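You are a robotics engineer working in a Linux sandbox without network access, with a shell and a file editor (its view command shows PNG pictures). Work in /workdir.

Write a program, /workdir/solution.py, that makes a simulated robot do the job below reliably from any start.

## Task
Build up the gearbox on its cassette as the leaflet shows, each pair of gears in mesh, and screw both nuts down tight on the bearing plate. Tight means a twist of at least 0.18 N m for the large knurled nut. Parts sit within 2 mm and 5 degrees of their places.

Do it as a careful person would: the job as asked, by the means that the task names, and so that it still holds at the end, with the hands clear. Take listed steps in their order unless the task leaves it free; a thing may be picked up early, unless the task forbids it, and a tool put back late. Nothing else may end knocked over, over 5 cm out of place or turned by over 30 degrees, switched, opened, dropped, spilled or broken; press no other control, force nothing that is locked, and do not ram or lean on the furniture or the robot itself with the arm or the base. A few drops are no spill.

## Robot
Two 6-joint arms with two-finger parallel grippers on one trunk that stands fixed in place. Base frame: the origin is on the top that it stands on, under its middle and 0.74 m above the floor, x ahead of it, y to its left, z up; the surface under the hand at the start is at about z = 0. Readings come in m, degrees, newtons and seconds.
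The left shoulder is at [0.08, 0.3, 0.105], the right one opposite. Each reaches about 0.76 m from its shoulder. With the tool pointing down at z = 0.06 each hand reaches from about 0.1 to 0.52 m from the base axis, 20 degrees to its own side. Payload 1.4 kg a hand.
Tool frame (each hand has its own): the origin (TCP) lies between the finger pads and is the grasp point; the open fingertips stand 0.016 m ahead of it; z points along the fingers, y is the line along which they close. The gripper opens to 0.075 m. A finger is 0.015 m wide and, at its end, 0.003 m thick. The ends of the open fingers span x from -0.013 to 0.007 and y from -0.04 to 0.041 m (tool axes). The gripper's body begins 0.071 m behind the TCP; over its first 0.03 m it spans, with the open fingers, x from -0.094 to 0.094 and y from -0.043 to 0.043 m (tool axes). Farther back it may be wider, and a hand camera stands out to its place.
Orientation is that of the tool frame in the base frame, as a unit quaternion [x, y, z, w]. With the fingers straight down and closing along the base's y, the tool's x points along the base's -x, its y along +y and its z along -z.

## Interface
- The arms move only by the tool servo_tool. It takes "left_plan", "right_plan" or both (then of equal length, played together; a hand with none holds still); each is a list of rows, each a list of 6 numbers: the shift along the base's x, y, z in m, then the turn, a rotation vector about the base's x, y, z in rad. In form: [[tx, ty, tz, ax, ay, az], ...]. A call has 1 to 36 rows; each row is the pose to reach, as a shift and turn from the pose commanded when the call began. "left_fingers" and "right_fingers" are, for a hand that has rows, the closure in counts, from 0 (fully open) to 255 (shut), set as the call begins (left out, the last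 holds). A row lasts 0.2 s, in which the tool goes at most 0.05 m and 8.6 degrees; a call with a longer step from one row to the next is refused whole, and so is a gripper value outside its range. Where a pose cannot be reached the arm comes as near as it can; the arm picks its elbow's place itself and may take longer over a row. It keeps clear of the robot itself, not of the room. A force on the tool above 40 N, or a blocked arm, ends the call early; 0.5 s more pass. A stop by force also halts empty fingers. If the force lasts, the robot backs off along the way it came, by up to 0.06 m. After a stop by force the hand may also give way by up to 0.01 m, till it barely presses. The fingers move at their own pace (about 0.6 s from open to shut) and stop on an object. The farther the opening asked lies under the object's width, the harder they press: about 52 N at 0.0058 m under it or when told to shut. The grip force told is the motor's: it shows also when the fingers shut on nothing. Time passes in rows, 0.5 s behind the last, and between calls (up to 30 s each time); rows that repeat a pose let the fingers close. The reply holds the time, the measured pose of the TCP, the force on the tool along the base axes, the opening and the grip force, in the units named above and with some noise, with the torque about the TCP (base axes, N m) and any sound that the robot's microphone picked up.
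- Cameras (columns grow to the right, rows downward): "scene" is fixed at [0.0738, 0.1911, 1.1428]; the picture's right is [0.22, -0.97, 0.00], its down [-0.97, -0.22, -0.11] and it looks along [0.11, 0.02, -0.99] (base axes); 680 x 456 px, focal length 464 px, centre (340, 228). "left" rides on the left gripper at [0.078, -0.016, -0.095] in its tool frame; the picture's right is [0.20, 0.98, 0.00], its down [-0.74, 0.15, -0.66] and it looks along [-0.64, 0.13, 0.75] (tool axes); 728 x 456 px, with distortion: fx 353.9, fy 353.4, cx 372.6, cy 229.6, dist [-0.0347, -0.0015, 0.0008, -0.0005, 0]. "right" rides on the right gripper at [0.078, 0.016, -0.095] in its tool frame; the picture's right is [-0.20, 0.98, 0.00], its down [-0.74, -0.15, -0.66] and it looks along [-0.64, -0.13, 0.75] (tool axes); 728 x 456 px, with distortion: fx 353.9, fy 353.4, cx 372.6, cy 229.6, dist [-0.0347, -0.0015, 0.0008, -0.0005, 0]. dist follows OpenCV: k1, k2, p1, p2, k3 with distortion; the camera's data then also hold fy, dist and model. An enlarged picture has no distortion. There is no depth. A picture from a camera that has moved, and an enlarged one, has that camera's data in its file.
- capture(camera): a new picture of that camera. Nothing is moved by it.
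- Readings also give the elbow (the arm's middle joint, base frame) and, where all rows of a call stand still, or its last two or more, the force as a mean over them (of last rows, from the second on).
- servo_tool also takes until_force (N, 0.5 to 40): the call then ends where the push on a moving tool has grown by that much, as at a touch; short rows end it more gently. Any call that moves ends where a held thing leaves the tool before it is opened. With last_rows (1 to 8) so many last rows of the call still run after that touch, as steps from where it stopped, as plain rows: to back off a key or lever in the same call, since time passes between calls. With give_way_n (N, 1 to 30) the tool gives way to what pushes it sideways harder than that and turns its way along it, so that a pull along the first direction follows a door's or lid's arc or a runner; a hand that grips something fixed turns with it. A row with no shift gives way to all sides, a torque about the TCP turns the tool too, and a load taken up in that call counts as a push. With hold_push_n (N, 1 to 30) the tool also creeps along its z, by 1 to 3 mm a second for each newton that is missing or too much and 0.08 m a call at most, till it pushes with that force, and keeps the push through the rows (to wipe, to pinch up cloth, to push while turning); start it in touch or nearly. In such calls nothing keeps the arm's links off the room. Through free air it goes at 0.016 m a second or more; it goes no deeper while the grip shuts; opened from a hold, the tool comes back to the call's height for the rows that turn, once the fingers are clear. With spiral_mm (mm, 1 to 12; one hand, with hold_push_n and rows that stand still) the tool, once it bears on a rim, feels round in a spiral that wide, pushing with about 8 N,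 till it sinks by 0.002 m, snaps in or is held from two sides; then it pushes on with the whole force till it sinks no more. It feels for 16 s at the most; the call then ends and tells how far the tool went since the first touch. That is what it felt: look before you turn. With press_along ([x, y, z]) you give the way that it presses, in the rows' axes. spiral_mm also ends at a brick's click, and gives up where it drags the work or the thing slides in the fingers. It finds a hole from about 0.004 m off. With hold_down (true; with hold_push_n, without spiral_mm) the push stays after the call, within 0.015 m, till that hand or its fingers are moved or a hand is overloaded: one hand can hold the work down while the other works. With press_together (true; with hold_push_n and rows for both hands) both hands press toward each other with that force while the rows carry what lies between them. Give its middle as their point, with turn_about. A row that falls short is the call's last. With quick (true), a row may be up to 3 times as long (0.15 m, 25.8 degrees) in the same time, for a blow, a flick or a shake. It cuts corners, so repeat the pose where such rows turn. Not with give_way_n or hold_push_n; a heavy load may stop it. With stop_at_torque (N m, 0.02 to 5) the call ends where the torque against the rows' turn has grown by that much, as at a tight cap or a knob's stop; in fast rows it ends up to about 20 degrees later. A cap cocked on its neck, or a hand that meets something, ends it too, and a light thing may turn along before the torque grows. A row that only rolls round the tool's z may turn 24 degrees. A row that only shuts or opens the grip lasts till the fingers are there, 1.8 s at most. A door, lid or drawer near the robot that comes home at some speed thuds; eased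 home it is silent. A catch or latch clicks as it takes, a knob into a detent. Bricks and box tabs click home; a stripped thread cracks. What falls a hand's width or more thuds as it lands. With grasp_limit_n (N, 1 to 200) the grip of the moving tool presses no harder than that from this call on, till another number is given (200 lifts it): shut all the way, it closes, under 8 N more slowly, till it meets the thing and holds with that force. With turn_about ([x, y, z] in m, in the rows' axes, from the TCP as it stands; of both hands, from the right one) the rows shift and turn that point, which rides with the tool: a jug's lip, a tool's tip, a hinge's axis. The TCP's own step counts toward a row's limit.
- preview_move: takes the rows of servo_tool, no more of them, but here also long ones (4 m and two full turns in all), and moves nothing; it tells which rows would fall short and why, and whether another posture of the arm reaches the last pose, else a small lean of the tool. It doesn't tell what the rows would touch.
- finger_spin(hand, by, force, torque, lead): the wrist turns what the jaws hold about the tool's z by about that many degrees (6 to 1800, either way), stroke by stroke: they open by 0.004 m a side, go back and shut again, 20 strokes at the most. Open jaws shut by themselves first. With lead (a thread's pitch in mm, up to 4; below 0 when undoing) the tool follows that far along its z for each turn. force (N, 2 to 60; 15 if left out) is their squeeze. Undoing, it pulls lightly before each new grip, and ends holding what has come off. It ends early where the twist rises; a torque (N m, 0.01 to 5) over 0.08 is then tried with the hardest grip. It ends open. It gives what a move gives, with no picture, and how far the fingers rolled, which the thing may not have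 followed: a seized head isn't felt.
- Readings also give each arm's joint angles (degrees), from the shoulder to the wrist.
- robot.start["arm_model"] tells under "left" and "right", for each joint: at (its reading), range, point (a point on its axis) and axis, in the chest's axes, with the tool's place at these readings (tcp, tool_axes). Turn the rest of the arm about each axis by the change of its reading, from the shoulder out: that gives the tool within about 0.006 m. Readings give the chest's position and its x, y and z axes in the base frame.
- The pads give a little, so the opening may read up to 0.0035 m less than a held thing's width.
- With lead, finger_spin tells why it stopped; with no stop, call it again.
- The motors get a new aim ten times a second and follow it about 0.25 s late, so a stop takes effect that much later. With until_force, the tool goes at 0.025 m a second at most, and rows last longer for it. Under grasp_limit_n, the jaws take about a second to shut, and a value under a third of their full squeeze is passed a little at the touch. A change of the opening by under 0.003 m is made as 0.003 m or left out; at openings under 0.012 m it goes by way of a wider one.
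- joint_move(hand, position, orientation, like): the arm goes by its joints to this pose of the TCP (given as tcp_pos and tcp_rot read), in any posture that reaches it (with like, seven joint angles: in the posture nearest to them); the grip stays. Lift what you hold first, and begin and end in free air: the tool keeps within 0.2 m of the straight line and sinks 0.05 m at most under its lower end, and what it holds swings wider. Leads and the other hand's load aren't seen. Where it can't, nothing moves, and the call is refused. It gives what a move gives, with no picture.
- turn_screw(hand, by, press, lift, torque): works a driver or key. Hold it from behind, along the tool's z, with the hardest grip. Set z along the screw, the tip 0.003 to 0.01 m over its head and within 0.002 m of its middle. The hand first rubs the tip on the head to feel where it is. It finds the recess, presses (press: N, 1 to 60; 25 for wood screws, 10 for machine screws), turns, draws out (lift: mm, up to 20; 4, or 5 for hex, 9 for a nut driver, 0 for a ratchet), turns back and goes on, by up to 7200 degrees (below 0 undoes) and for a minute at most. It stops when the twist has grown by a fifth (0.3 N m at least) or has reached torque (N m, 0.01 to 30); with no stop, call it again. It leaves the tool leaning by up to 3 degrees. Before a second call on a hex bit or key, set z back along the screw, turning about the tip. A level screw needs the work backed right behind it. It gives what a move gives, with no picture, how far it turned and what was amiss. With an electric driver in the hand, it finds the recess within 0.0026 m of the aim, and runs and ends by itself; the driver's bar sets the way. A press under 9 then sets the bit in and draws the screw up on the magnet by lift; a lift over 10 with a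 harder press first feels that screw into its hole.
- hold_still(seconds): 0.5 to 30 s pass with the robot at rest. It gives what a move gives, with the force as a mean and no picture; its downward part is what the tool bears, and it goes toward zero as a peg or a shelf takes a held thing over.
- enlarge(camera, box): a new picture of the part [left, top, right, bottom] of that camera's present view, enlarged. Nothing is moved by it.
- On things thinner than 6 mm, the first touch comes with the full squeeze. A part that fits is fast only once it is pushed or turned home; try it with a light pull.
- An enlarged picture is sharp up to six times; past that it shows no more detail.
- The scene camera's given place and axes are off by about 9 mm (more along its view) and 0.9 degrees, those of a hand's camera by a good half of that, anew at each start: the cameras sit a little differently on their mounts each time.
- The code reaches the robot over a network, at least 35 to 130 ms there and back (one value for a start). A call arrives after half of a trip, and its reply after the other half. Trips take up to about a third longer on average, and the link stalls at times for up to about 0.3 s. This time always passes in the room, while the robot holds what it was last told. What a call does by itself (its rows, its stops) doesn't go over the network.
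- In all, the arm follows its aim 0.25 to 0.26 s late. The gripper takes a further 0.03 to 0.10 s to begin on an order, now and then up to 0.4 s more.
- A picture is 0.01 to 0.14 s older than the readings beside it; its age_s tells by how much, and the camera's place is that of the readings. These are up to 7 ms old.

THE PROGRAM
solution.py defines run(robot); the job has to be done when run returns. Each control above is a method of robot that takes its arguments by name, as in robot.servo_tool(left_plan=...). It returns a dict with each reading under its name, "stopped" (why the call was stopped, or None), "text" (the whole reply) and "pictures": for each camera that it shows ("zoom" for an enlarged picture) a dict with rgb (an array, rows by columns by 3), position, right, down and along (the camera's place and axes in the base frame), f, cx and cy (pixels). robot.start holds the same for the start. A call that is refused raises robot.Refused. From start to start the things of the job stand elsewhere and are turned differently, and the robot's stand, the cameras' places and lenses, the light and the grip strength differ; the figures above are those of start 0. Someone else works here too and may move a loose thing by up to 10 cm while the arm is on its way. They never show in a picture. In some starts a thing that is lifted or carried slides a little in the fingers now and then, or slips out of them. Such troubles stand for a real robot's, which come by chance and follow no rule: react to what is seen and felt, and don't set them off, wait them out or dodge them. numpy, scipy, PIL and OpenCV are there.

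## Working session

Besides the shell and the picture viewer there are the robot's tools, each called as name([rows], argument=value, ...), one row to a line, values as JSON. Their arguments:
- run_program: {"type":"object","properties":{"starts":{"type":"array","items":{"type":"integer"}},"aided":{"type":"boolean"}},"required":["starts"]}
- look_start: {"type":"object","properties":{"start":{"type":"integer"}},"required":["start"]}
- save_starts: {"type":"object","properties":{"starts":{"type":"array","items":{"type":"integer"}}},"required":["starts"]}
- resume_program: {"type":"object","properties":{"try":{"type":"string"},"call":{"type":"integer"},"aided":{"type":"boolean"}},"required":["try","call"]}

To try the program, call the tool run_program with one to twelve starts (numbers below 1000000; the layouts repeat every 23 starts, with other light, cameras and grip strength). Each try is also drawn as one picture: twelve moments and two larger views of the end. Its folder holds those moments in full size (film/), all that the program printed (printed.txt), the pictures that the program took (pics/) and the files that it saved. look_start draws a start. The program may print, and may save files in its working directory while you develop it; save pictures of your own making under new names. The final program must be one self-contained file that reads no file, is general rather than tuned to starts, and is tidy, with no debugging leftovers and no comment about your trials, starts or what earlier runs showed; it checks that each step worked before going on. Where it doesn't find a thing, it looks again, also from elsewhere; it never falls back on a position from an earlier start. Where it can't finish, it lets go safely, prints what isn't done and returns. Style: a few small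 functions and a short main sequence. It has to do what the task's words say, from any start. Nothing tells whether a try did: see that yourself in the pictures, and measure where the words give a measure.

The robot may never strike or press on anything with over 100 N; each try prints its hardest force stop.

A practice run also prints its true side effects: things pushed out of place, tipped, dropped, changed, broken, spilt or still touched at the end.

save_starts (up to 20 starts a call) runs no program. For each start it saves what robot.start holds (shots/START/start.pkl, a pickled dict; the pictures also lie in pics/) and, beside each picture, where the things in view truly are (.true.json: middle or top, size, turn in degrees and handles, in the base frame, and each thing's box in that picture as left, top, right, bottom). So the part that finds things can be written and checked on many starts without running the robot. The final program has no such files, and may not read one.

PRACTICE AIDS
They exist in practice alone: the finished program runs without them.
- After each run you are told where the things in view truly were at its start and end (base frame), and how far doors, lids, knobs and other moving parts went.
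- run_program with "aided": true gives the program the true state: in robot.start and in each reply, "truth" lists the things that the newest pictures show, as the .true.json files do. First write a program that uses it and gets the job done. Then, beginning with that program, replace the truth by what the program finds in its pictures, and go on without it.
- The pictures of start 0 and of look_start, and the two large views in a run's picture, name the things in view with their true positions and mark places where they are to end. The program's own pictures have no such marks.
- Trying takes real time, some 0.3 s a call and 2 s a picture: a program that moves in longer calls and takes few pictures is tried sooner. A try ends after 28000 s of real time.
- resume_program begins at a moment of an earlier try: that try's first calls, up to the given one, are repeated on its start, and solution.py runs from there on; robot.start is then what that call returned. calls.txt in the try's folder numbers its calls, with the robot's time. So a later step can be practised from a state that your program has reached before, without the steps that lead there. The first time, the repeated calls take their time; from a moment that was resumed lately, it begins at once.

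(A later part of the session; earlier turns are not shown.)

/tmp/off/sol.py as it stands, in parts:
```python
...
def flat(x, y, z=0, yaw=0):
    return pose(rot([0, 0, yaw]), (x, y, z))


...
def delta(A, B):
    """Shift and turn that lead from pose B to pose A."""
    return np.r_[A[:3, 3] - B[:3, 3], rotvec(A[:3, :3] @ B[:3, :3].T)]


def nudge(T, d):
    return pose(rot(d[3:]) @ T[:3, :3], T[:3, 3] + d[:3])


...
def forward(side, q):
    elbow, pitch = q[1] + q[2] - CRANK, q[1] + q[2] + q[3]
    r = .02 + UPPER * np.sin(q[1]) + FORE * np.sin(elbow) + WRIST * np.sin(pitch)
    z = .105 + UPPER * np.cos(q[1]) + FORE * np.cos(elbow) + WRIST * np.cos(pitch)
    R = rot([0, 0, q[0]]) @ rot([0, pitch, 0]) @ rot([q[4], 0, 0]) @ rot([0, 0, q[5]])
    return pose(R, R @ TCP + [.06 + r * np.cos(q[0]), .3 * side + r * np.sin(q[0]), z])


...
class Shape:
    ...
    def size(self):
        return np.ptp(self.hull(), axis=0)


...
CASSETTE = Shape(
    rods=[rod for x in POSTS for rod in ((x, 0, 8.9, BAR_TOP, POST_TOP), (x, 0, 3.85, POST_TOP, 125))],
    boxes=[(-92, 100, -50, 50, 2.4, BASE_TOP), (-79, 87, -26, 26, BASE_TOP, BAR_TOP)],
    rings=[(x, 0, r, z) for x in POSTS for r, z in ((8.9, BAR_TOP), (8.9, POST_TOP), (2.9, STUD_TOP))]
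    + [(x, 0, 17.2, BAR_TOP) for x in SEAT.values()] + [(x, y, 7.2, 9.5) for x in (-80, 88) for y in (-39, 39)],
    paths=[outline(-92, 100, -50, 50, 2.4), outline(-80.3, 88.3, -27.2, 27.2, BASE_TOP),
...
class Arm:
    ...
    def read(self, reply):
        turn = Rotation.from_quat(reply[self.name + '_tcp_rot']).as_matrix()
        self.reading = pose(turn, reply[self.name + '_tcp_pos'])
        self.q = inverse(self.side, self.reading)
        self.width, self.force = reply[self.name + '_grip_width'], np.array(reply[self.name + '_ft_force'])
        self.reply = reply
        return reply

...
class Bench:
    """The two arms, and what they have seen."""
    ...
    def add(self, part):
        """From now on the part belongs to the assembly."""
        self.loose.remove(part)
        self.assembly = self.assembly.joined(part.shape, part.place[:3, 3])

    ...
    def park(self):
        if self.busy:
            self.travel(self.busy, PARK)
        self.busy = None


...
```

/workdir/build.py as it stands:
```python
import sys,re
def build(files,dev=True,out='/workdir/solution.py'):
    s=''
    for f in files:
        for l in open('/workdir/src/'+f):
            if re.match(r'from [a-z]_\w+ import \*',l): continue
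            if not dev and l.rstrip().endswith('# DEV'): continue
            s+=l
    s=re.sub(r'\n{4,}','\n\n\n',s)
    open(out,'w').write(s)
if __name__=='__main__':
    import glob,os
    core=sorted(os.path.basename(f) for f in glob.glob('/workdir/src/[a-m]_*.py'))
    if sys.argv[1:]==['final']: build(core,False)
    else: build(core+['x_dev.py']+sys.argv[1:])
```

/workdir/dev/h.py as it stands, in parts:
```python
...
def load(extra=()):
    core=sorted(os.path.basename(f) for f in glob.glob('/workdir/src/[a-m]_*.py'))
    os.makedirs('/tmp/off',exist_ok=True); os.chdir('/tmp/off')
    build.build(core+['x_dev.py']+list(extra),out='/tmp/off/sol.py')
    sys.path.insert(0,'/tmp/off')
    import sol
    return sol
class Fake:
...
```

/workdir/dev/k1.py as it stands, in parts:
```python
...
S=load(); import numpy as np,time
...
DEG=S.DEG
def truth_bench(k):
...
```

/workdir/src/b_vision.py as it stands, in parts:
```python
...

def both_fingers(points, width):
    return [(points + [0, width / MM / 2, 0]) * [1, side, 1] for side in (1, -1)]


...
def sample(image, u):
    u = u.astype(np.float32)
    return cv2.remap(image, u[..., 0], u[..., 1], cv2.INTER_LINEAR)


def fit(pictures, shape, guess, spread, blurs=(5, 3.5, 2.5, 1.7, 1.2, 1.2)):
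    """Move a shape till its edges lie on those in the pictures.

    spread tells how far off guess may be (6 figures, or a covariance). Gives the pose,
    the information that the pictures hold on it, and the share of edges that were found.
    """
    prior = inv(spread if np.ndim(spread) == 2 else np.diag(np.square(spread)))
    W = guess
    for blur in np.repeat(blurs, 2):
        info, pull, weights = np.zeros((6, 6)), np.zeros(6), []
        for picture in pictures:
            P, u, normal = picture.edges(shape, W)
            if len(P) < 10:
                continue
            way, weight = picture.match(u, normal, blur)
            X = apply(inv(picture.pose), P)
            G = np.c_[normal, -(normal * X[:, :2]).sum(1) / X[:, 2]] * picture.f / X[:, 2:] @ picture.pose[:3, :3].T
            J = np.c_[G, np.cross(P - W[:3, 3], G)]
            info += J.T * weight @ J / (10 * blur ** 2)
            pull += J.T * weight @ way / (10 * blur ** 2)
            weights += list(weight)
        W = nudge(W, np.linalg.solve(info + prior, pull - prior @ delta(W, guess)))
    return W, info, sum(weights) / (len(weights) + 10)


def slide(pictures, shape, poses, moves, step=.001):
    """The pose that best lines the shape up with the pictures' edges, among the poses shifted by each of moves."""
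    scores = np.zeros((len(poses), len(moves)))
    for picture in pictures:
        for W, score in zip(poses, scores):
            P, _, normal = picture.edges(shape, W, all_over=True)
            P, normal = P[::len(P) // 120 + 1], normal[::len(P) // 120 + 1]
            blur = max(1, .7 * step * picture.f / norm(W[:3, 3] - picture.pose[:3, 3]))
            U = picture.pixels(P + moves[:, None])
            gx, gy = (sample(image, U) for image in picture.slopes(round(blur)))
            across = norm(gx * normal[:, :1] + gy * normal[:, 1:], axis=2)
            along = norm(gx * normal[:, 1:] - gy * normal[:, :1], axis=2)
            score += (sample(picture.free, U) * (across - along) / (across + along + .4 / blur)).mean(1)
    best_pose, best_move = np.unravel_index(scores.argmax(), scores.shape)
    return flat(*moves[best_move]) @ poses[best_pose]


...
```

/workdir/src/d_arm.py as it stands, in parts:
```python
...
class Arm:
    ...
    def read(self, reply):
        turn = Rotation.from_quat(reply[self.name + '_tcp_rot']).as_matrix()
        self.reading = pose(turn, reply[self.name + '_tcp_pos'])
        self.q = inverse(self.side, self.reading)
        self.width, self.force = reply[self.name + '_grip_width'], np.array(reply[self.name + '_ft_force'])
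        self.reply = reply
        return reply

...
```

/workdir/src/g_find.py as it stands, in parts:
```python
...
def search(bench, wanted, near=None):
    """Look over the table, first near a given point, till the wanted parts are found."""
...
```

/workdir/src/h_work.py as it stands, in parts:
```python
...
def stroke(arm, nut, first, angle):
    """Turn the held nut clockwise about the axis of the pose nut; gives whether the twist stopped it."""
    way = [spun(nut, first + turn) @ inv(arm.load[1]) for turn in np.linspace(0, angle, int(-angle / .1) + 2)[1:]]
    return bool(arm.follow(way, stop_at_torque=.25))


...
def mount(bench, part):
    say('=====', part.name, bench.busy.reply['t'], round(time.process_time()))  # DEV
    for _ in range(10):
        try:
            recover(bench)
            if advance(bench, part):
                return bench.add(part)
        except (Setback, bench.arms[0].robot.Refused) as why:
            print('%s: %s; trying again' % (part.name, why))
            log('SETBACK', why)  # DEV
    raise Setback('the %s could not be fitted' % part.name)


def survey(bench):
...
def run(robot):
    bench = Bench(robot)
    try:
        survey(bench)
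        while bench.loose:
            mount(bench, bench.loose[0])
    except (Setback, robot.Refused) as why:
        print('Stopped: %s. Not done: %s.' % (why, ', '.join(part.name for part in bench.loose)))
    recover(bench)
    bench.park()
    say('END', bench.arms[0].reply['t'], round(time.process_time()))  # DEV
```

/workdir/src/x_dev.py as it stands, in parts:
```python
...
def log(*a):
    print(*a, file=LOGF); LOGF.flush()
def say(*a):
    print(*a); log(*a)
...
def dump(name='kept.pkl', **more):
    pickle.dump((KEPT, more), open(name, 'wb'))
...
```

```bash
cd /workdir; cat > sub.py <<'E'
def sub(f,a,b):
    s=open('/workdir/src/'+f).read(); assert s.count(a)==1,(f,s.count(a),a); open('/workdir/src/'+f,'w').write(s.replace(a,b))
def between(f,a,b,new):
    s=open('/workdir/src/'+f).read(); i=s.index(a); j=s.index(b,i+1) if b else len(s); open('/workdir/src/'+f,'w').write(s[:i]+new+s[j:])
E
python3 - <<'E'
from sub import *
sub('b_vision.py','''    u = u.astype(np.float32)
    return''','''    if not u.size:
        return np.zeros(u.shape[:2] + image.shape[2:])
    u = u.astype(np.float32)
    return''')
sub('b_vision.py','''            P, normal = P[::len(P) // 120 + 1], normal[::len(P) // 120 + 1]
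''','''            if len(P) < 10:
                continue
            P, normal = P[::len(P) // 120 + 1], normal[::len(P) // 120 + 1]
''')
sub('h_work.py','''    say('=====', part.name, bench.busy.reply['t'], round(time.process_time()))  # DEV''','''    checkpoint(bench, part.name)  # DEV''')
sub('h_work.py','''    say('END', bench.arms[0].reply['t'], round(time.process_time()))  # DEV''','''    checkpoint(bench, 'END')  # DEV''')
sub('h_work.py','''    bench = Bench(robot)
    try:
        survey(bench)
''','''    robot = Counted(robot)  # DEV
    if robot.start['t'] > 1: return resumed(robot)  # DEV
    bench = Bench(robot)
    try:
        survey(bench)
''')
E
cat >> src/x_dev.py <<'E'
class Counted:
    def __init__(s, robot): s.r, s.calls, s.start, s.Refused = robot, 0, robot.start, robot.Refused
    def __getattr__(s, name):
        def call(**kw):
            s.calls += 1; return getattr(s.r, name)(**kw)
        return call
def _named():
    return {id(v): k for k, v in globals().items() if isinstance(v, Shape) or (isinstance(v, type) and k in ('Shape', 'Part', 'Arm', 'Bench', 'Stop', 'Picture'))}
def checkpoint(bench, name):
    robot = bench.arms[0].robot; names = _named(); names[id(robot)] = 'ROBOT'
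    class P(pickle.Pickler):
        def persistent_id(s, o): return names.get(id(o))
    for a in bench.arms: a.reply = {k: v for k, v in a.reply.items() if k != 'pictures'}
    with open('state_%d.pkl' % robot.calls, 'wb') as f: P(f).dump(bench)
    log('=====', name, 'call', robot.calls, 't', max(a.reply['t'] for a in bench.arms), 'cpu', round(time.process_time()))
    dump()
def restore(path, robot):
    class U(pickle.Unpickler):
        def persistent_load(s, k): return robot if k == 'ROBOT' else globals()[k]
    return U(open(path, 'rb')).load()
def resumed(robot):
    run, call, steps = open('/workdir/resume.txt').read().split()
    bench = restore('/workdir/runs/%s/state_%s.pkl' % (run, call), robot); robot.calls = int(call)
    try:
        for _ in range(int(steps)):
            if bench.loose: mount(bench, bench.loose[0])
    except Setback as why: say('STOPPED', why)
    checkpoint(bench, 'END')
E
python3 build.py; cat runs/030_start0/calls.txt | tail -3; grep -v "^  t" runs/030_start0/log.txt | cut -c1-200 | head -50
```

```text
41 96.9 s servo_tool
42 97.0 s enlarge
43 97.1 s enlarge
mount left 0.92 [ 3.7   1.7   2.25  0.61 -0.06 -0.39]
mount right 0.88 [-0.8  -3.57 -3.97 -0.53  0.04  0.35]
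route 0 66
spot 0.39 -0.03 [ 0.57  0.08 -0.01] -100.21462474118708
spot 0.37 0.0 [ 0.57  0.07 -0.  ] 79.84097425452903
spot 0.88 0.21 [ 0.31  0.16 -0.  ] -90.78964351556762
route 0 11
sighting 0.87 [-76.41 -43.13 114.85  78.89 -35.15 110.37] [ 0.26 -0.85 -2.67  0.24  0.6   0.32]
  solved 0.01 [-0.  -0.1  0.  -0.1 -0.2  0.   0.   0.   0.  -0.   0.   0.  -0.  -0.   0.  -0.   0.   0.  -0.   0.  -0.  -0.  -0.1 -0. ]
route 0 104
sighting 0.82 [  51.87  -45.75  122.29   74.38   45.99 -112.93] [-11.36   6.6  -13.14   1.71   1.62   0.09]
  solved 0.14 [ 0.   0.1  0.  -0.1  0.3 -0.3  0.  -0.   0.  -0.   0.   0.  -0.1 -0.2  0.1  0.2  0.3 -0.   0.   0.  -0.  -0.  -1.5 -0. ]
route 0 106
sighting 0.88 [-69.39  24.29  71.72  82.14 -33.8  100.86] [ 1.05 -1.23  4.49 -0.71 -0.3  -0.18]
  solved 0.29 [-0.   0.2 -0.  -0.1  0.3 -0.3  0.   0.2  0.   0.2  0.1  0.  -0.  -0.1  0.2  0.2  0.4 -0.  -0.   0.  -0.2  0.1 -1.4 -0. ]
route 0 77
sighting 0.85 [-23.77  12.13  69.61  80.86  -0.46 -96.25] [ 1.87 -0.1  -0.24 -0.36 -0.26  0.18]
  solved 0.45 [ 0.   0.1  0.1 -0.3  0.3 -0.4 -0.   0.2  0.2  0.7 -0.2  0.   0.3  0.1  0.  -0.   0.7 -0.1 -0.   0.   0.1  0.4 -1.4 -0. ]
route 0 17
sighting 0.84 [-46.76 -32.71  92.02  72.91 -13.43 -97.92] [ 0.05 -0.69  2.12 -0.35 -0.08  0.01]
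  solved 0.52 [ 0.   0.1  0.8 -0.4  0.3 -0.4  0.   0.2 -0.4  0.6 -0.2 -0.   0.4  0.3 -0.1 -0.   0.6 -0.1  0.   0.   0.1  0.4 -1.4  0. ]
route 0 27
sighting 0.84 [ 14.76  -2.16 102.62  81.72  52.19 -10.58] [-1.68 -0.19  0.52 -0.01  0.27  0.18]
  solved 0.6 [ 0.   0.1  0.4 -0.5  0.3 -0.4 -0.   0.2  0.   1.  -0.2  0.   0.4  0.3 -0.2  0.   0.6 -0.1  0.  -0.   0.1  0.4 -1.4  0. ]
route 0 65
sighting 0.83 [-50.81 -15.04  80.04  76.3  -21.82 106.59] [ 1.99  0.69  2.96 -0.05 -0.3   0.06]
  solved 0.85 [ 0.   0.   0.7 -0.6  0.3 -0.5 -0.   0.2 -0.1  1.2 -0.2 -0.   0.3  0.2 -0.4  0.2  0.4 -0.1  0.  -0.   0.3  0.5 -1.5  0. ]
route 0 83
sighting 0.86 [  -6.74  -27.95  120.93   77.33   29.35 -106.59] [ 0.93  0.52  1.47 -0.08 -0.33  0.04]
  solved 0.87 [ 0.   0.   0.3 -0.6  0.3 -0.5  0.   0.2  0.3  1.2  0.1  0.   0.3  0.2 -0.2  0.1  0.4 -0.1 -0.   0.   0.3  0.5 -1.4  0. ]
route 0 26
sighting 0.84 [ 19.7  -40.86  97.78  81.66  50.33 -49.04] [-1.12  0.28 -0.69  0.14  0.55 -0.18]
  solved 0.87 [ 0.1  0.   0.  -0.7  0.3 -0.5 -0.   0.2  0.6  1.4  0.   0.   0.4  0.3 -0.3  0.2  0.3 -0.1  0.  -0.   0.4  0.5 -1.5  0. ]
route 0 11
sighting 0.83 [-18.5  -22.2   82.94  79.98  26.28 -49.06] [-1.01 -1.76  1.59 -0.12  0.04 -0.17]
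  solved 0.96 [ 0.1  0.   0.1 -0.6  0.4 -0.4  0.   0.2  0.5  1.2 -0.2 -0.   0.4  0.3 -0.4  0.1  0.2 -0.1  0.   0.   0.3  0.4 -1.6  0. ]
route 0 33
sighting 0.86 [  18.8    12.87   66.44   78.46   28.14 -111.29] [ 0.85 -0.36  1.02  0.17  0.03  0.12]
  solved 0.94 [ 0.1  0.1  0.1 -0.6  0.4 -0.4 -0.   0.2  0.4  1.1 -0.2 -0.   0.3  0.3 -0.3  0.1  0.3 -0.1 -0.  -0.   0.3  0.4 -1.6  0. ]
```

run_program(starts=[0,7])

```text
start 0: the program crashed; ended at 100 s after 45 calls; force stops 0; side effects: none; picture: runs/031_start0/film.png
truly, at the start (base frame, m): ball bearing middle [0.159, 0.415, 0.005], turned -167.0 degrees; ball bearing middle [0.274, 0.02, 0.005], turned 62.0 degrees; input shaft middle [0.365, 0.303, 0.054], turned -17.0 degrees; output shaft middle [0.446, 0.334, 0.059], turned -115.0 degrees; white banded output gear middle [0.44, 0.036, 0.01], turned -121.0 degrees; yellow banded output gear middle [0.18, -0.101, 0.01], turned 68.0 degrees; yellow banded input gear middle [0.461, 0.164, 0.01], turned -123.0 degrees; red banded output gear middle [0.383, -0.112, 0.01], turned 109.0 degrees; red banded input gear middle [0.443, 0.515, 0.01], turned -26.0 degrees; blue banded output gear middle [0.175, 0.208, 0.01], turned -126.0 degrees; bearing plate middle [0.552, -0.146, 0.006], turned -97.0 degrees; large knurled nut middle [0.371, 0.439, 0.008], turned -44.0 degrees; large knurled nut middle [0.329, -0.041, 0.008], turned 131.0 degrees; shaft block middle [0.457, 0.359, 0.012], turned -115.0 degrees; gearbox leaflet middle [0.623, 0.217, 0.133], turned -93.0 degrees; blue relay middle [0.294, 0.608, 0.022], turned -90.0 degrees
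truly, at the end (base frame, m): ball bearing middle [0.159, 0.415, 0.005], turned -167.0 degrees; ball bearing middle [0.274, 0.02, 0.005], turned 62.0 degrees; input shaft middle [0.365, 0.303, 0.054], turned -17.0 degrees; output shaft middle [0.446, 0.334, 0.059], turned -115.0 degrees; white banded output gear middle [0.44, 0.036, 0.01], turned -121.0 degrees; yellow banded output gear middle [0.18, -0.101, 0.01], turned 68.0 degrees; yellow banded input gear middle [0.461, 0.164, 0.01], turned -123.0 degrees; red banded output gear middle [0.383, -0.112, 0.01], turned 109.0 degrees; red banded input gear middle [0.443, 0.515, 0.01], turned -26.0 degrees; blue banded output gear middle [0.175, 0.208, 0.01], turned -126.0 degrees; blue banded input gear middle [0.263, 0.317, 0.01], turned 33.0 degrees; bearing plate middle [0.552, -0.146, 0.006], turned -97.0 degrees; large knurled nut middle [0.371, 0.439, 0.008], turned -44.0 degrees; large knurled nut middle [0.329, -0.041, 0.008], turned 131.0 degrees; shaft block middle [0.457, 0.359, 0.012], turned -115.0 degrees; gearbox leaflet middle [0.623, 0.217, 0.133], turned -93.0 degrees
Traceback (most recent call last):
  File "solution.py", line 1288, in run
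    survey(bench)
    ~~~~~~^^^^^^^
  File "solution.py", line 1279, in survey
    search(bench, bench.loose)
    ~~~~~~^^^^^^^^^^^^^^^^^^^^
  File "solution.py", line 1002, in search
    notice(bench, arm, [(bench.cassette, CASSETTE.size()[:2])] * (cassette_in_view and count > 3))
                       ~~~~~~~~~~~~~~~~~~~~~~~~~~~~~~~~~~~~~~~~^~~~~~~~~~~~~~~~~~~~~~~~~~~~~~~~~~
TypeError: can't multiply sequence by non-int of type 'numpy.bool'

start 7: the program crashed; ended at 108 s after 46 calls; force stops 0; side effects: none; picture: runs/031_start7/film.png
truly, at the start (base frame, m): ball bearing middle [0.213, 0.077, 0.005], turned -178.0 degrees; ball bearing middle [0.187, 0.273, 0.005], turned -10.0 degrees; input shaft middle [0.269, 0.276, 0.054], turned -60.0 degrees; output shaft middle [0.419, 0.247, 0.059], turned -123.0 degrees; white banded output gear middle [0.193, 0.166, 0.01], turned 27.0 degrees; yellow banded output gear middle [0.335, -0.134, 0.01], turned -174.0 degrees; yellow banded input gear middle [0.406, 0.164, 0.01], turned 168.0 degrees; red banded output gear middle [0.421, -0.025, 0.01], turned -127.0 degrees; red banded input gear middle [0.456, 0.461, 0.01], turned 146.0 degrees; blue banded output gear middle [0.321, -0.266, 0.01], turned 167.0 degrees; blue banded input gear middle [0.254, 0.491, 0.01], turned 2.0 degrees; bearing plate middle [0.214, -0.015, 0.006], turned 171.0 degrees; large knurled nut middle [0.436, 0.091, 0.008], turned -129.0 degrees; large knurled nut middle [0.469, -0.136, 0.008], turned 156.0 degrees; shaft block middle [0.434, 0.27, 0.012], turned -123.0 degrees; gearbox leaflet middle [0.631, 0.108, 0.133], turned -90.0 degrees
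truly, at the end (base frame, m): ball bearing middle [0.213, 0.077, 0.005], turned -178.0 degrees; ball bearing middle [0.187, 0.273, 0.005], turned -10.0 degrees; input shaft middle [0.269, 0.276, 0.054], turned -60.0 degrees; output shaft middle [0.419, 0.247, 0.059], turned -123.0 degrees; white banded output gear middle [0.193, 0.166, 0.01], turned 27.0 degrees; yellow banded output gear middle [0.335, -0.134, 0.01], turned -174.0 degrees; yellow banded input gear middle [0.406, 0.164, 0.01], turned 168.0 degrees; red banded output gear middle [0.421, -0.025, 0.01], turned -127.0 degrees; red banded input gear middle [0.456, 0.461, 0.01], turned 146.0 degrees; blue banded output gear middle [0.321, -0.266, 0.01], turned 167.0 degrees; blue banded input gear middle [0.254, 0.491, 0.01], turned 2.0 degrees; bearing plate middle [0.214, -0.015, 0.006], turned 171.0 degrees; large knurled nut middle [0.436, 0.091, 0.008], turned -129.0 degrees; large knurled nut middle [0.469, -0.136, 0.008], turned 156.0 degrees; shaft block middle [0.434, 0.27, 0.012], turned -123.0 degrees; gearbox leaflet middle [0.631, 0.108, 0.133], turned -90.0 degrees
Traceback (most recent call last):
  File "solution.py", line 1288, in run
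    survey(bench)
    ~~~~~~^^^^^^^
  File "solution.py", line 1279, in survey
    search(bench, bench.loose)
    ~~~~~~^^^^^^^^^^^^^^^^^^^^
  File "solution.py", line 1002, in search
    notice(bench, arm, [(bench.cassette, CASSETTE.size()[:2])] * (cassette_in_view and count > 3))
                       ~~~~~~~~~~~~~~~~~~~~~~~~~~~~~~~~~~~~~~~~^~~~~~~~~~~~~~~~~~~~~~~~~~~~~~~~~~
TypeError: can't multiply sequence by non-int of type 'numpy.bool'
```

```bash
cd /workdir; python3 - <<'E'
from sub import *
sub('g_find.py','''[(bench.cassette, CASSETTE.size()[:2])] * (cassette_in_view and count > 3))''','''[(bench.cassette, CASSETTE.size()[:2])] if cassette_in_view and count > 3 else [])''')
E
cat > dev/k2.py <<'E'
# flow test with a perfect fake robot and blind vision
from k1 import *
from scipy.spatial.transform import Rotation as Ro
img=cv2.imread('/workdir/start0/pics/000_left.png')[:453,:,::-1].copy()
class Rob:
    class Refused(Exception): pass
    def __init__(s,k):
        s.start=Fake(k).start; s.r=dict(s.start); s.r.update(text='',stopped=None); s.calls=0; s.n=0; s.rows=0
        s.T={n:S.forward(sd,S.PARK) for n,sd in (('left',1),('right',-1))}; s.w={'left':0,'right':0}
    def rep(s):
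        s.calls+=1
        for n,T in s.T.items():
            s.r[n+'_tcp_pos']=list(T[:3,3]); s.r[n+'_tcp_rot']=list(Ro.from_matrix(T[:3,:3]).as_quat()); s.r[n+'_grip_width']=s.w[n]
        s.r['t']=s.rows*.2+s.calls*.6
        return dict(s.r)
    def servo_tool(s,**k):
        s.r['stopped']=None
        for n in s.T:
            if n+'_plan' in k:
                rows=np.array(k[n+'_plan']); s.rows+=len(rows); assert 0<len(rows)<=36
                P=[s.T[n]]+[S.nudge(s.T[n],r) for r in rows]
                for A,B in zip(P,P[1:]):
                    d=S.delta(B,A); assert norm(d[:3])<.05 and norm(d[3:])<8.6*DEG,d
                s.T[n]=P[-1]
                if n+'_fingers' in k: s.w[n]=.075*(1-k[n+'_fingers']/255) or (s.part.width-.001 if s.part else 0)
                if 'stop_at_torque' in k:
                    s.n+=1
                    if s.n%13==0: s.r['stopped']='torque'; s.r[n+'_torque']=[0,0,.4]
        return s.rep()
    def joint_move(s,**k): s.r['stopped']=None; return s.rep()
    def enlarge(s,**k):
        s.calls+=1
        return dict(pictures=dict(zoom=dict(rgb=img,f=354,cx=364,cy=226,right=[1,0,0],down=[0,1,0],along=[0,0,1],position=[0,0,0])))
k=int(sys.argv[1]); b=truth_bench(k); R=Rob(k); R.part=None
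for a in b.arms: a.robot=R; a.read(R.rep()); a.aim=a.reading; a.goal=a.q
b.busy=b.arms[0]
if len(sys.argv)>2:
    b.loose[0].pose=None; b.loose[1].pose=None
    for sv in (False,True): b.surveyed=sv; S.search(b,b.loose,None if not sv else np.array([.3,.1,0]))
    sys.exit()
real=S.fit,S.slide
def fit(p,sh,g,*a): real[0](p,sh,g,*a); return g,np.eye(6),.8
def slide(p,sh,ps,m,*a): real[1](p,sh,ps[:1],m,*a); return ps[len(ps)//2]@S.flat(0,0,0)
S.fit,S.slide,S.coloured=fit,slide,lambda *a:True
S.blobs=lambda *a:[]; S.checkpoint=lambda *a:0
S.catch_thread=(lambda f:(lambda *a:f(*a) or True))(S.catch_thread)
for p in list(b.loose):
    if p.pose is None: b.add(p); continue
    R.part=p; t0=time.time(); c0=R.calls; S.mount(b,p); print(p.name,R.calls-c0,round(R.r['t']),round(time.time()-t0,1),flush=True)
b.park()
E
cd dev; timeout 280 python3 k2.py 0 2>&1 | tail -30;  timeout 280 python3 k2.py 0 search 2>&1 | tail
```

```text
bearing 24 38 1.0
bearing 24 73 0.9
input shaft 24 104 0.6
output shaft 24 134 0.6
white output gear 29 176 1.1
yellow output gear 28 218 1.2
yellow input gear 28 256 1.2
red output gear 27 295 1.0
red input gear 27 334 1.3
blue output gear 26 368 1.1
blue input gear 26 404 1.6
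plate 49 481 2.8
nut 75 698 1.6
nut 75 916 1.7
```

```bash
cd /workdir; python3 build.py
```

```text
(no output)
```

run_program(starts=[0,7])

```text
start 0: the program ran to its end; ended at 1104 s after 717 calls; force stops 0; side effects: none; picture: runs/032_start0/film.png
truly, at the start (base frame, m): ball bearing middle [0.159, 0.415, 0.005], turned -167.0 degrees; ball bearing middle [0.274, 0.02, 0.005], turned 62.0 degrees; input shaft middle [0.365, 0.303, 0.054], turned -17.0 degrees; output shaft middle [0.446, 0.334, 0.059], turned -115.0 degrees; white banded output gear middle [0.44, 0.036, 0.01], turned -121.0 degrees; yellow banded output gear middle [0.18, -0.101, 0.01], turned 68.0 degrees; yellow banded input gear middle [0.461, 0.164, 0.01], turned -123.0 degrees; red banded output gear middle [0.383, -0.112, 0.01], turned 109.0 degrees; red banded input gear middle [0.443, 0.515, 0.01], turned -26.0 degrees; blue banded output gear middle [0.175, 0.208, 0.01], turned -126.0 degrees; bearing plate middle [0.552, -0.146, 0.006], turned -97.0 degrees; large knurled nut middle [0.371, 0.439, 0.008], turned -44.0 degrees; large knurled nut middle [0.329, -0.041, 0.008], turned 131.0 degrees; shaft block middle [0.457, 0.359, 0.012], turned -115.0 degrees; gearbox leaflet middle [0.623, 0.217, 0.133], turned -93.0 degrees; blue relay middle [0.294, 0.608, 0.022], turned -90.0 degrees
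truly, at the end (base frame, m): ball bearing middle [0.312, 0.181, 0.023], turned 76.0 degrees; input shaft middle [0.312, 0.181, 0.063], turned -45.0 degrees; output shaft middle [0.312, 0.135, 0.063], turned -155.0 degrees; white banded output gear middle [0.312, 0.134, 0.04], turned -142.0 degrees; yellow banded output gear middle [0.18, -0.101, 0.01], turned 68.0 degrees; yellow banded input gear middle [0.461, 0.164, 0.01], turned -123.0 degrees; red banded output gear middle [0.383, -0.112, 0.01], turned 109.0 degrees; red banded input gear middle [0.443, 0.515, 0.01], turned -26.0 degrees; blue banded output gear middle [0.175, 0.208, 0.01], turned -126.0 degrees; blue banded input gear middle [0.263, 0.317, 0.01], turned 33.0 degrees; bearing plate middle [0.552, -0.146, 0.006], turned -97.0 degrees; large knurled nut middle [0.371, 0.439, 0.008], turned -44.0 degrees; large knurled nut middle [0.329, -0.041, 0.008], turned 131.0 degrees
bearing: the part sits badly in the fingers; trying again
output shaft: the part was not found; trying again
output shaft: the part was not found; trying again
yellow output gear: the part is not where it was; trying again
yellow output gear: the part is not where it was; trying again
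yellow output gear: the part is not where it was; trying again
yellow output gear: the part is not where it was; trying again
yellow output gear: the part is not where it was; trying again
yellow output gear: the part is not where it was; trying again
yellow output gear: the part is not where it was; trying again
yellow output gear: the part is not where it was; trying again
yellow output gear: the part is not where it was; trying again
yellow output gear: the part is not where it was; trying again
Stopped: the yellow output gear could not be fitted. Not done: yellow output gear, yellow input gear, red output gear, red input gear, blue output gear, blue input gear, plate, nut, nut.

start 7: the program ran to its end; ended at 560 s after 364 calls; force stops 0; side effects: none; picture: runs/032_start7/film.png
truly, at the start (base frame, m): ball bearing middle [0.213, 0.077, 0.005], turned -178.0 degrees; ball bearing middle [0.187, 0.273, 0.005], turned -10.0 degrees; input shaft middle [0.269, 0.276, 0.054], turned -60.0 degrees; output shaft middle [0.419, 0.247, 0.059], turned -123.0 degrees; white banded output gear middle [0.193, 0.166, 0.01], turned 27.0 degrees; yellow banded output gear middle [0.335, -0.134, 0.01], turned -174.0 degrees; yellow banded input gear middle [0.406, 0.164, 0.01], turned 168.0 degrees; red banded output gear middle [0.421, -0.025, 0.01], turned -127.0 degrees; red banded input gear middle [0.456, 0.461, 0.01], turned 146.0 degrees; blue banded output gear middle [0.321, -0.266, 0.01], turned 167.0 degrees; blue banded input gear middle [0.254, 0.491, 0.01], turned 2.0 degrees; bearing plate middle [0.214, -0.015, 0.006], turned 171.0 degrees; large knurled nut middle [0.436, 0.091, 0.008], turned -129.0 degrees; large knurled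 nut middle [0.469, -0.136, 0.008], turned 156.0 degrees; shaft block middle [0.434, 0.27, 0.012], turned -123.0 degrees; gearbox leaflet middle [0.631, 0.108, 0.133], turned -90.0 degrees
truly, at the end (base frame, m): ball bearing middle [0.312, 0.131, 0.023], turned -153.0 degrees; input shaft middle [0.312, 0.131, 0.063], turned -77.0 degrees; output shaft middle [0.312, 0.085, 0.063], turned -158.0 degrees; white banded output gear middle [0.311, 0.085, 0.04], turned -32.0 degrees; yellow banded output gear middle [0.335, -0.134, 0.01], turned -174.0 degrees; yellow banded input gear middle [0.406, 0.164, 0.01], turned 168.0 degrees; red banded output gear middle [0.421, -0.025, 0.01], turned -127.0 degrees; red banded input gear middle [0.456, 0.461, 0.01], turned 146.0 degrees; blue banded output gear middle [0.321, -0.266, 0.01], turned 167.0 degrees; bearing plate middle [0.214, -0.015, 0.006], turned 171.0 degrees; large knurled nut middle [0.436, 0.091, 0.008], turned -129.0 degrees; large knurled nut middle [0.469, -0.136, 0.008], turned 156.0 degrees
white output gear: the part sits badly in the fingers; trying again
yellow output gear: the part is not where it was; trying again
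yellow output gear: the part is not where it was; trying again
yellow output gear: the part is not where it was; trying again
yellow output gear: the part is not where it was; trying again
yellow output gear: the part is not where it was; trying again
yellow output gear: the part is not where it was; trying again
yellow output gear: the part is not where it was; trying again
yellow output gear: the part is not where it was; trying again
yellow output gear: the part is not where it was; trying again
yellow output gear: the part is not where it was; trying again
Stopped: the yellow output gear could not be fitted. Not done: yellow output gear, yellow input gear, red output gear, red input gear, blue output gear, blue input gear, plate, nut, nut.
```

```bash
cd /workdir; cat > lg.sh <<'E'
#!/bin/bash
# lg.sh run [from-pattern]
grep -vE "^  t|^route|solved|^sighting|^mount|^spot|   miss" runs/$1/log.txt | sed -E 's/ +/ /g' | cut -c1-${W:-150}
E
chmod +x lg.sh; ./lg.sh 032_start0 | head -150
```

```text
leaflet 0.0 [0.49 0.01 0. ]
view 0 [ 7.55 -15.86 100.32 83.4 45.67 -99.61]
 identified yellowIN 0.76 [459.6 159.22 0.26] 1.0
 identified BEARING 0.78 [271.12 17.26 3.55] 1.0
 identified whiteOUT 0.86 [437.83 30.01 -1.19] 1.0
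 identified NUT 0.73 [325.38 -46.4 0.2 ] 1.0
 identified yellowOUT 0.82 [ 175.81 -107.59 -2.27] 1.0
 identified redOUT 0.73 [ 380.62 -118.36 -0.78] 1.0
view 1 [ 54.1 -33.39 126.52 72.15 38.52 -96.33]
 identified blueOUT 0.84 [172.67 204.71 -2.92] 1.0
 identified blueIN 0.8 [261.02 314.04 -1.63] 1.0
 identified NUT 0.74 [370.68 436.86 1.65] 1.0
 identified redIN 0.78 [442.1 513.16 3.16] 1.0
 identified INPUT_SHAFT 0.83 [363.27 300.81 3.21] 1.0
 identified BLOCK 0.78 [456.48 356.09 1.78] 1.0
view 2 [ -35.3 7.11 79.42 64.24 47.83 -103.47]
view 3 [-41.71 -20.47 124.03 84.46 -52.12 74.83]
 identified BEARING 0.78 [159.46 412.22 2.85] 1.0
view 4 [ 20.65 9.15 82.06 82.67 -35.87 111.1 ]
view 5 [-19.65 -8.65 102.6 76.79 37.99 -65.79]
view 6 [ 7.33 -44.39 119.38 81.27 9.63 -104.48]
view 7 [ -42.84 19.43 53.94 72.21 32.22 -109.7 ]
view 8 [ 28.1 -42.66 130.61 74.53 -37.12 107.2 ]
view 9 [ 8.01 -10.14 100.18 80.77 -13.48 108.85]
view 10 [-50.89 22.25 62.68 82.12 -22.87 106.97]
view 11 [ -41.9 -1.16 80.09 79.4 42.8 -102.6 ]
view 12 [ 51.65 14.68 63.91 69.34 -53.52 71.98]
view 13 [ 10.37 14.12 91.79 54.9 -53.72 108.78]
view 14 [ 55.82 21.84 50.16 76.65 -47.89 80.25]
view 15 [ 31.37 23.2 62.24 62.73 -48.44 106.14]
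view 16 [ -45.82 2.49 80.6 60.47 49.43 -107.19]
view 17 [ 106.59 -49.59 117.36 67.22 6.03 -101.33]
view 18 [ 51.47 11.86 83.21 70.19 43.16 -103.88]
view 19 [-25.2 22.8 59.9 83.66 42.4 -86.52]
view 20 [-59.21 18.69 78.52 77.18 52.98 -96.36]
view 21 [-66.36 -11.33 104.34 81.27 -46.13 105.84]
===== bearing call 200 t 353.7 cpu 90
choose bearing left cost 1.0 lean 0 placed
found 0.76 [-0.34 1.5 -4.71 0.05 0.02 -0. ]
in hand 0.69 [ 0.29 -0.02 -2.56 0.1 0.23 -0. ]
SETBACK the part sits badly in the fingers
in hand 0.69 [ 0.07 -0.02 -0.09 0.02 0.04 -0. ]
choose bearing left cost 1.5 lean 0 placed
found 0.74 [-0.73 -0.3 -0.04 0.05 0.02 0. ]
in hand 0.68 [-0.42 0.06 -0.37 -0.06 -0.16 -0. ]
in hand 0.65 [ 0.2 -0.09 -0.16 0.24 0.47 -0. ]
assembly 0.82 [-0.28 1.82 -0.91 0.03 -0.1 0.17]
stir -0.005 0.0010384229218998696
assembly 0.83 [-0.32 2.56 -0.59 0.14 -0.08 0.03]
seat bearing 0.68 [-0.24 0.15 1.42 0.17 -0.21 -0. ]
===== bearing call 256 t 418.2 cpu 94
choose bearing left cost 1.3 lean 10 placed
found 0.75 [-3.52 -0.17 -0.12 0.01 0.02 0. ]
in hand 0.73 [ 0.32 -0.05 -0.44 -0.15 -0.3 -0. ]
in hand 0.7 [ 0.11 -0. -0.14 0.05 0.29 0. ]
assembly 0.81 [-1.68 2.25 -0.57 0.18 0.01 -0.03]
stir -0.005 0.0006157804531526367
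assembly 0.82 [-1.78 2.3 -0.41 0.12 0.12 0.09]
seat bearing 0.68 [-0.34 -0.08 1.67 -0.11 0.07 0. ]
===== input shaft call 282 t 458.1 cpu 99
choose input shaft left cost 0.2 lean 10 placed
found 0.82 [-0.32 0.21 -1.86 -0.12 0.01 0. ]
in hand 0.82 [-0.5 -0.51 -0.03 0.4 0.18 -0. ]
in hand 0.78 [ 0.04 -0.13 -0.1 0.08 -0.04 -0. ]
assembly 0.84 [ 0.08 0.23 -0.18 -0.02 -0.2 -0.15]
assembly 0.73 [ 0.55 1.59 -0.34 -0.02 -0.11 0.07]
seat input shaft 0.8 [-0.22 0.04 0.44 0.12 0.32 0. ]
===== output shaft call 310 t 489.2 cpu 101
view 0 [ -30.99 -36.14 99.21 74.78 -3.71 -103.08]
assembly 0.81 [-0.22 -0.24 1.15 -0.02 0.01 -0.03]
seat output shaft 0.16 [ 0.16 -0.02 5.59 0.02 0.23 0. ]
view 1 [ 38.2 -33.11 127.49 73.36 50.36 -79.57]
assembly 0.78 [ 1.02 0.18 0.39 0.22 -0.17 -0.06]
seat output shaft 0.19 [ 0.04 -0.01 1.58 -0.05 -0.07 -0. ]
view 2 [ 39.22 -26.51 112.53 69.31 17.86 -103.97]
assembly 0.87 [ 0.88 1.54 1.55 0.11 -0.1 0.03]
seat output shaft 0.0 [ 0. 0. -1. 0. 0. 0.]
view 3 [-22.99 -18.6 97.58 79.68 30.94 -94.27]
view 4 [101.7 -9.03 101.01 84.4 34.57 -89.28]
view 5 [ 31.46 -23.66 112.17 79.48 46.68 -109.08]
assembly 0.79 [ 0.67 -0.5 1.33 0.2 -0.09 -0.15]
seat output shaft 0.16 [ 0.17 -0.02 4.9 -0.11 0.12 0. ]
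view 6 [ -33.7 -6.09 107.35 55.14 40.97 -102.33]
view 7 [-51.59 -48.46 119.57 82.78 -1.4 -78.57]
assembly 0.74 [ 1.02 1.42 -1.82 0.14 -0.02 -0.05]
seat output shaft 0.16 [ 0.05 -0.01 0.11 -0.12 -0.2 -0. ]
view 8 [ 75.5 -26.69 107.63 77.07 -1.23 -98.07]
view 9 [-62.67 -33.01 111.76 79.32 -47.96 112.63]
view 10 [ -43.77 8.74 75.27 71.46 39.3 -108.88]
view 11 [ 42.81 -42.03 118.69 78.5 35.31 -110.91]
assembly 0.8 [ 1.42 0.74 0.64 0.23 -0.17 0.07]
seat output shaft 0.26 [ 0.09 -0.1 4.69 0.05 -0.04 -0. ]
view 12 [ 65.31 18.77 77.03 74.86 -40.06 95.64]
view 13 [ 57.33 29.13 53.82 84.37 31.67 -103.24]
view 14 [ 65.48 22.16 64.06 56.16 -36.39 78.38]
view 15 [ 42.42 7.55 79.44 78.53 45.34 -83.15]
view 16 [ 2.38 -8.52 102.78 78.37 -47.07 98.6 ]
view 17 [-62.61 17.42 71.76 61.08 34.7 -91.12]
view 18 [ 99.17 -30.01 109.29 75.05 0.94 -89.87]
view 19 [ 36.86 8.64 66.12 79.57 32.44 -110.34]
assembly 0.8 [ 1.09 -1.29 2.31 0.04 -0.08 -0.23]
seat output shaft 0.31 [-0.09 -0.07 3.84 -0.04 -0.46 -0. ]
view 20 [-21.56 3.91 96.65 70.26 43.9 -95.02]
view 21 [ -36.39 21.25 70.22 56.86 47.43 -104.13]
SETBACK the part was not found
view 0 [-32.62 21.34 49.69 78.42 32.51 -87.57]
assembly 0.86 [-0.99 0.13 1.71 0.03 0.16 0.04]
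seat output shaft 0.26 [-0.08 0.08 5.78 0.09 -0.49 0. ]
view 1 [ -8.53 -10.64 104.87 66.5 48.86 -98.43]
view 2 [-37.23 8.57 88.98 64.84 45.02 -93.95]
view 3 [-75.18 -13.81 109.71 61.13 -47.55 110.98]
assembly 0.8 [ 0.62 0.51 0.09 -0.04 -0.06 -0.05]
seat output shaft 0.18 [ 0.13 0.03 8.41 0.18 -0. 0. ]
view 4 [-72.48 -16.57 100.58 80.33 -31.72 103.82]
assembly 0.81 [ 1.2 0.76 -0.09 -0.07 -0.03 0.14]
seat output shaft 0.19 [ 0.3 0.12 10.18 -0.05 -0.17 0. ]
view 5 [-49.47 8.76 82.74 55.53 42.76 -96.85]
view 6 [ 35.5 -33.46 117.03 79.94 51.38 -86.48]
assembly 0.77 [ 1.85 0.1 0.35 0.14 -0.17 -0.03]
seat output shaft 0.16 [ 0.16 0.01 2.95 -0.06 0.13 0. ]
view 7 [-50.08 -45.63 120.67 74.4 -41.42 111.16]
view 8 [ -3.74 -14.37 92.64 83.39 40.19 -98.15]
view 9 [ -56.72 12.08 67.61 71.06 27.89 -103.23]
view 10 [ 11.97 -29.57 118.71 76.5 -42.47 106.44]
 identified BLOCK 0.6 [230.31 641.03 2.02] 1.0
view 11 [ -46.27 -24.61 93.47 81.9 8.19 -105.21]
view 12 [ 67.42 25.85 53.92 55.18 -21.22 110.15]
view 13 [ 39.96 11.23 59.93 78.34 40.44 -95.79]
view 14 [ 36.63 23.67 53.78 76.97 -39.93 91.32]
assembly 0.83 [-0.25 -0.32 -0.11 -0.12 0.12 -0.04]
seat output shaft 0.21 [-0.14 0.16 9.48 0.06 0.08 -0. ]
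view 15 [ 22.12 3.04 78.37 75.25 -13.39 100.62]
view 16 [-65.19 23.56 59.97 80.23 43.35 -89.54]
view 17 [-31.63 -7.01 107.67 72.3 -45.34 105.87]
view 18 [ -0.6 19.52 72.31 82.16 -47.97 108.01]
view 19 [-58.69 20.19 65.45 77.13 40.06 -93.5 ]
view 20 [ -1.01 -2.24 102.2 82.98 -28.23 97.96]
view 21 [-66.5 17.21 73.06 77.24 -41.34 89.1 ]
assembly 0.84 [ 0.6 -0.35 -0.34 0.04 -0.06 -0.07]
seat output shaft 0.22 [ 0.07 0.22 7.36 0.03 -0.19 -0. ]
SETBACK the part was not found
view 0 [ -2. -15.23 111.37 59.92 42.09 -95.67]
view 1 [-68.59 -22.38 111.24 81.65 -29. 102.45]
assembly 0.8 [ 0.77 -1.05 0.48 -0.15 -0.11 -0.07]
seat output shaft 0.17 [ 0.11 0.08 10.01 -0.16 0.42 -0. ]
view 2 [-71.24 24.78 71.23 82.53 -49.23 107.92]
assembly 0.84 [ 1.14 -0.19 -0.57 0. -0.12 -0.2 ]
seat output shaft 0.37 [-0.06 0. 4.73 0.1 -0.37 0. ]
 identified OUTPUT_SHAFT 0.71 [444.41 328.42 5.54] 1.0
choose output shaft left cost 0.2 lean 10 placed
```

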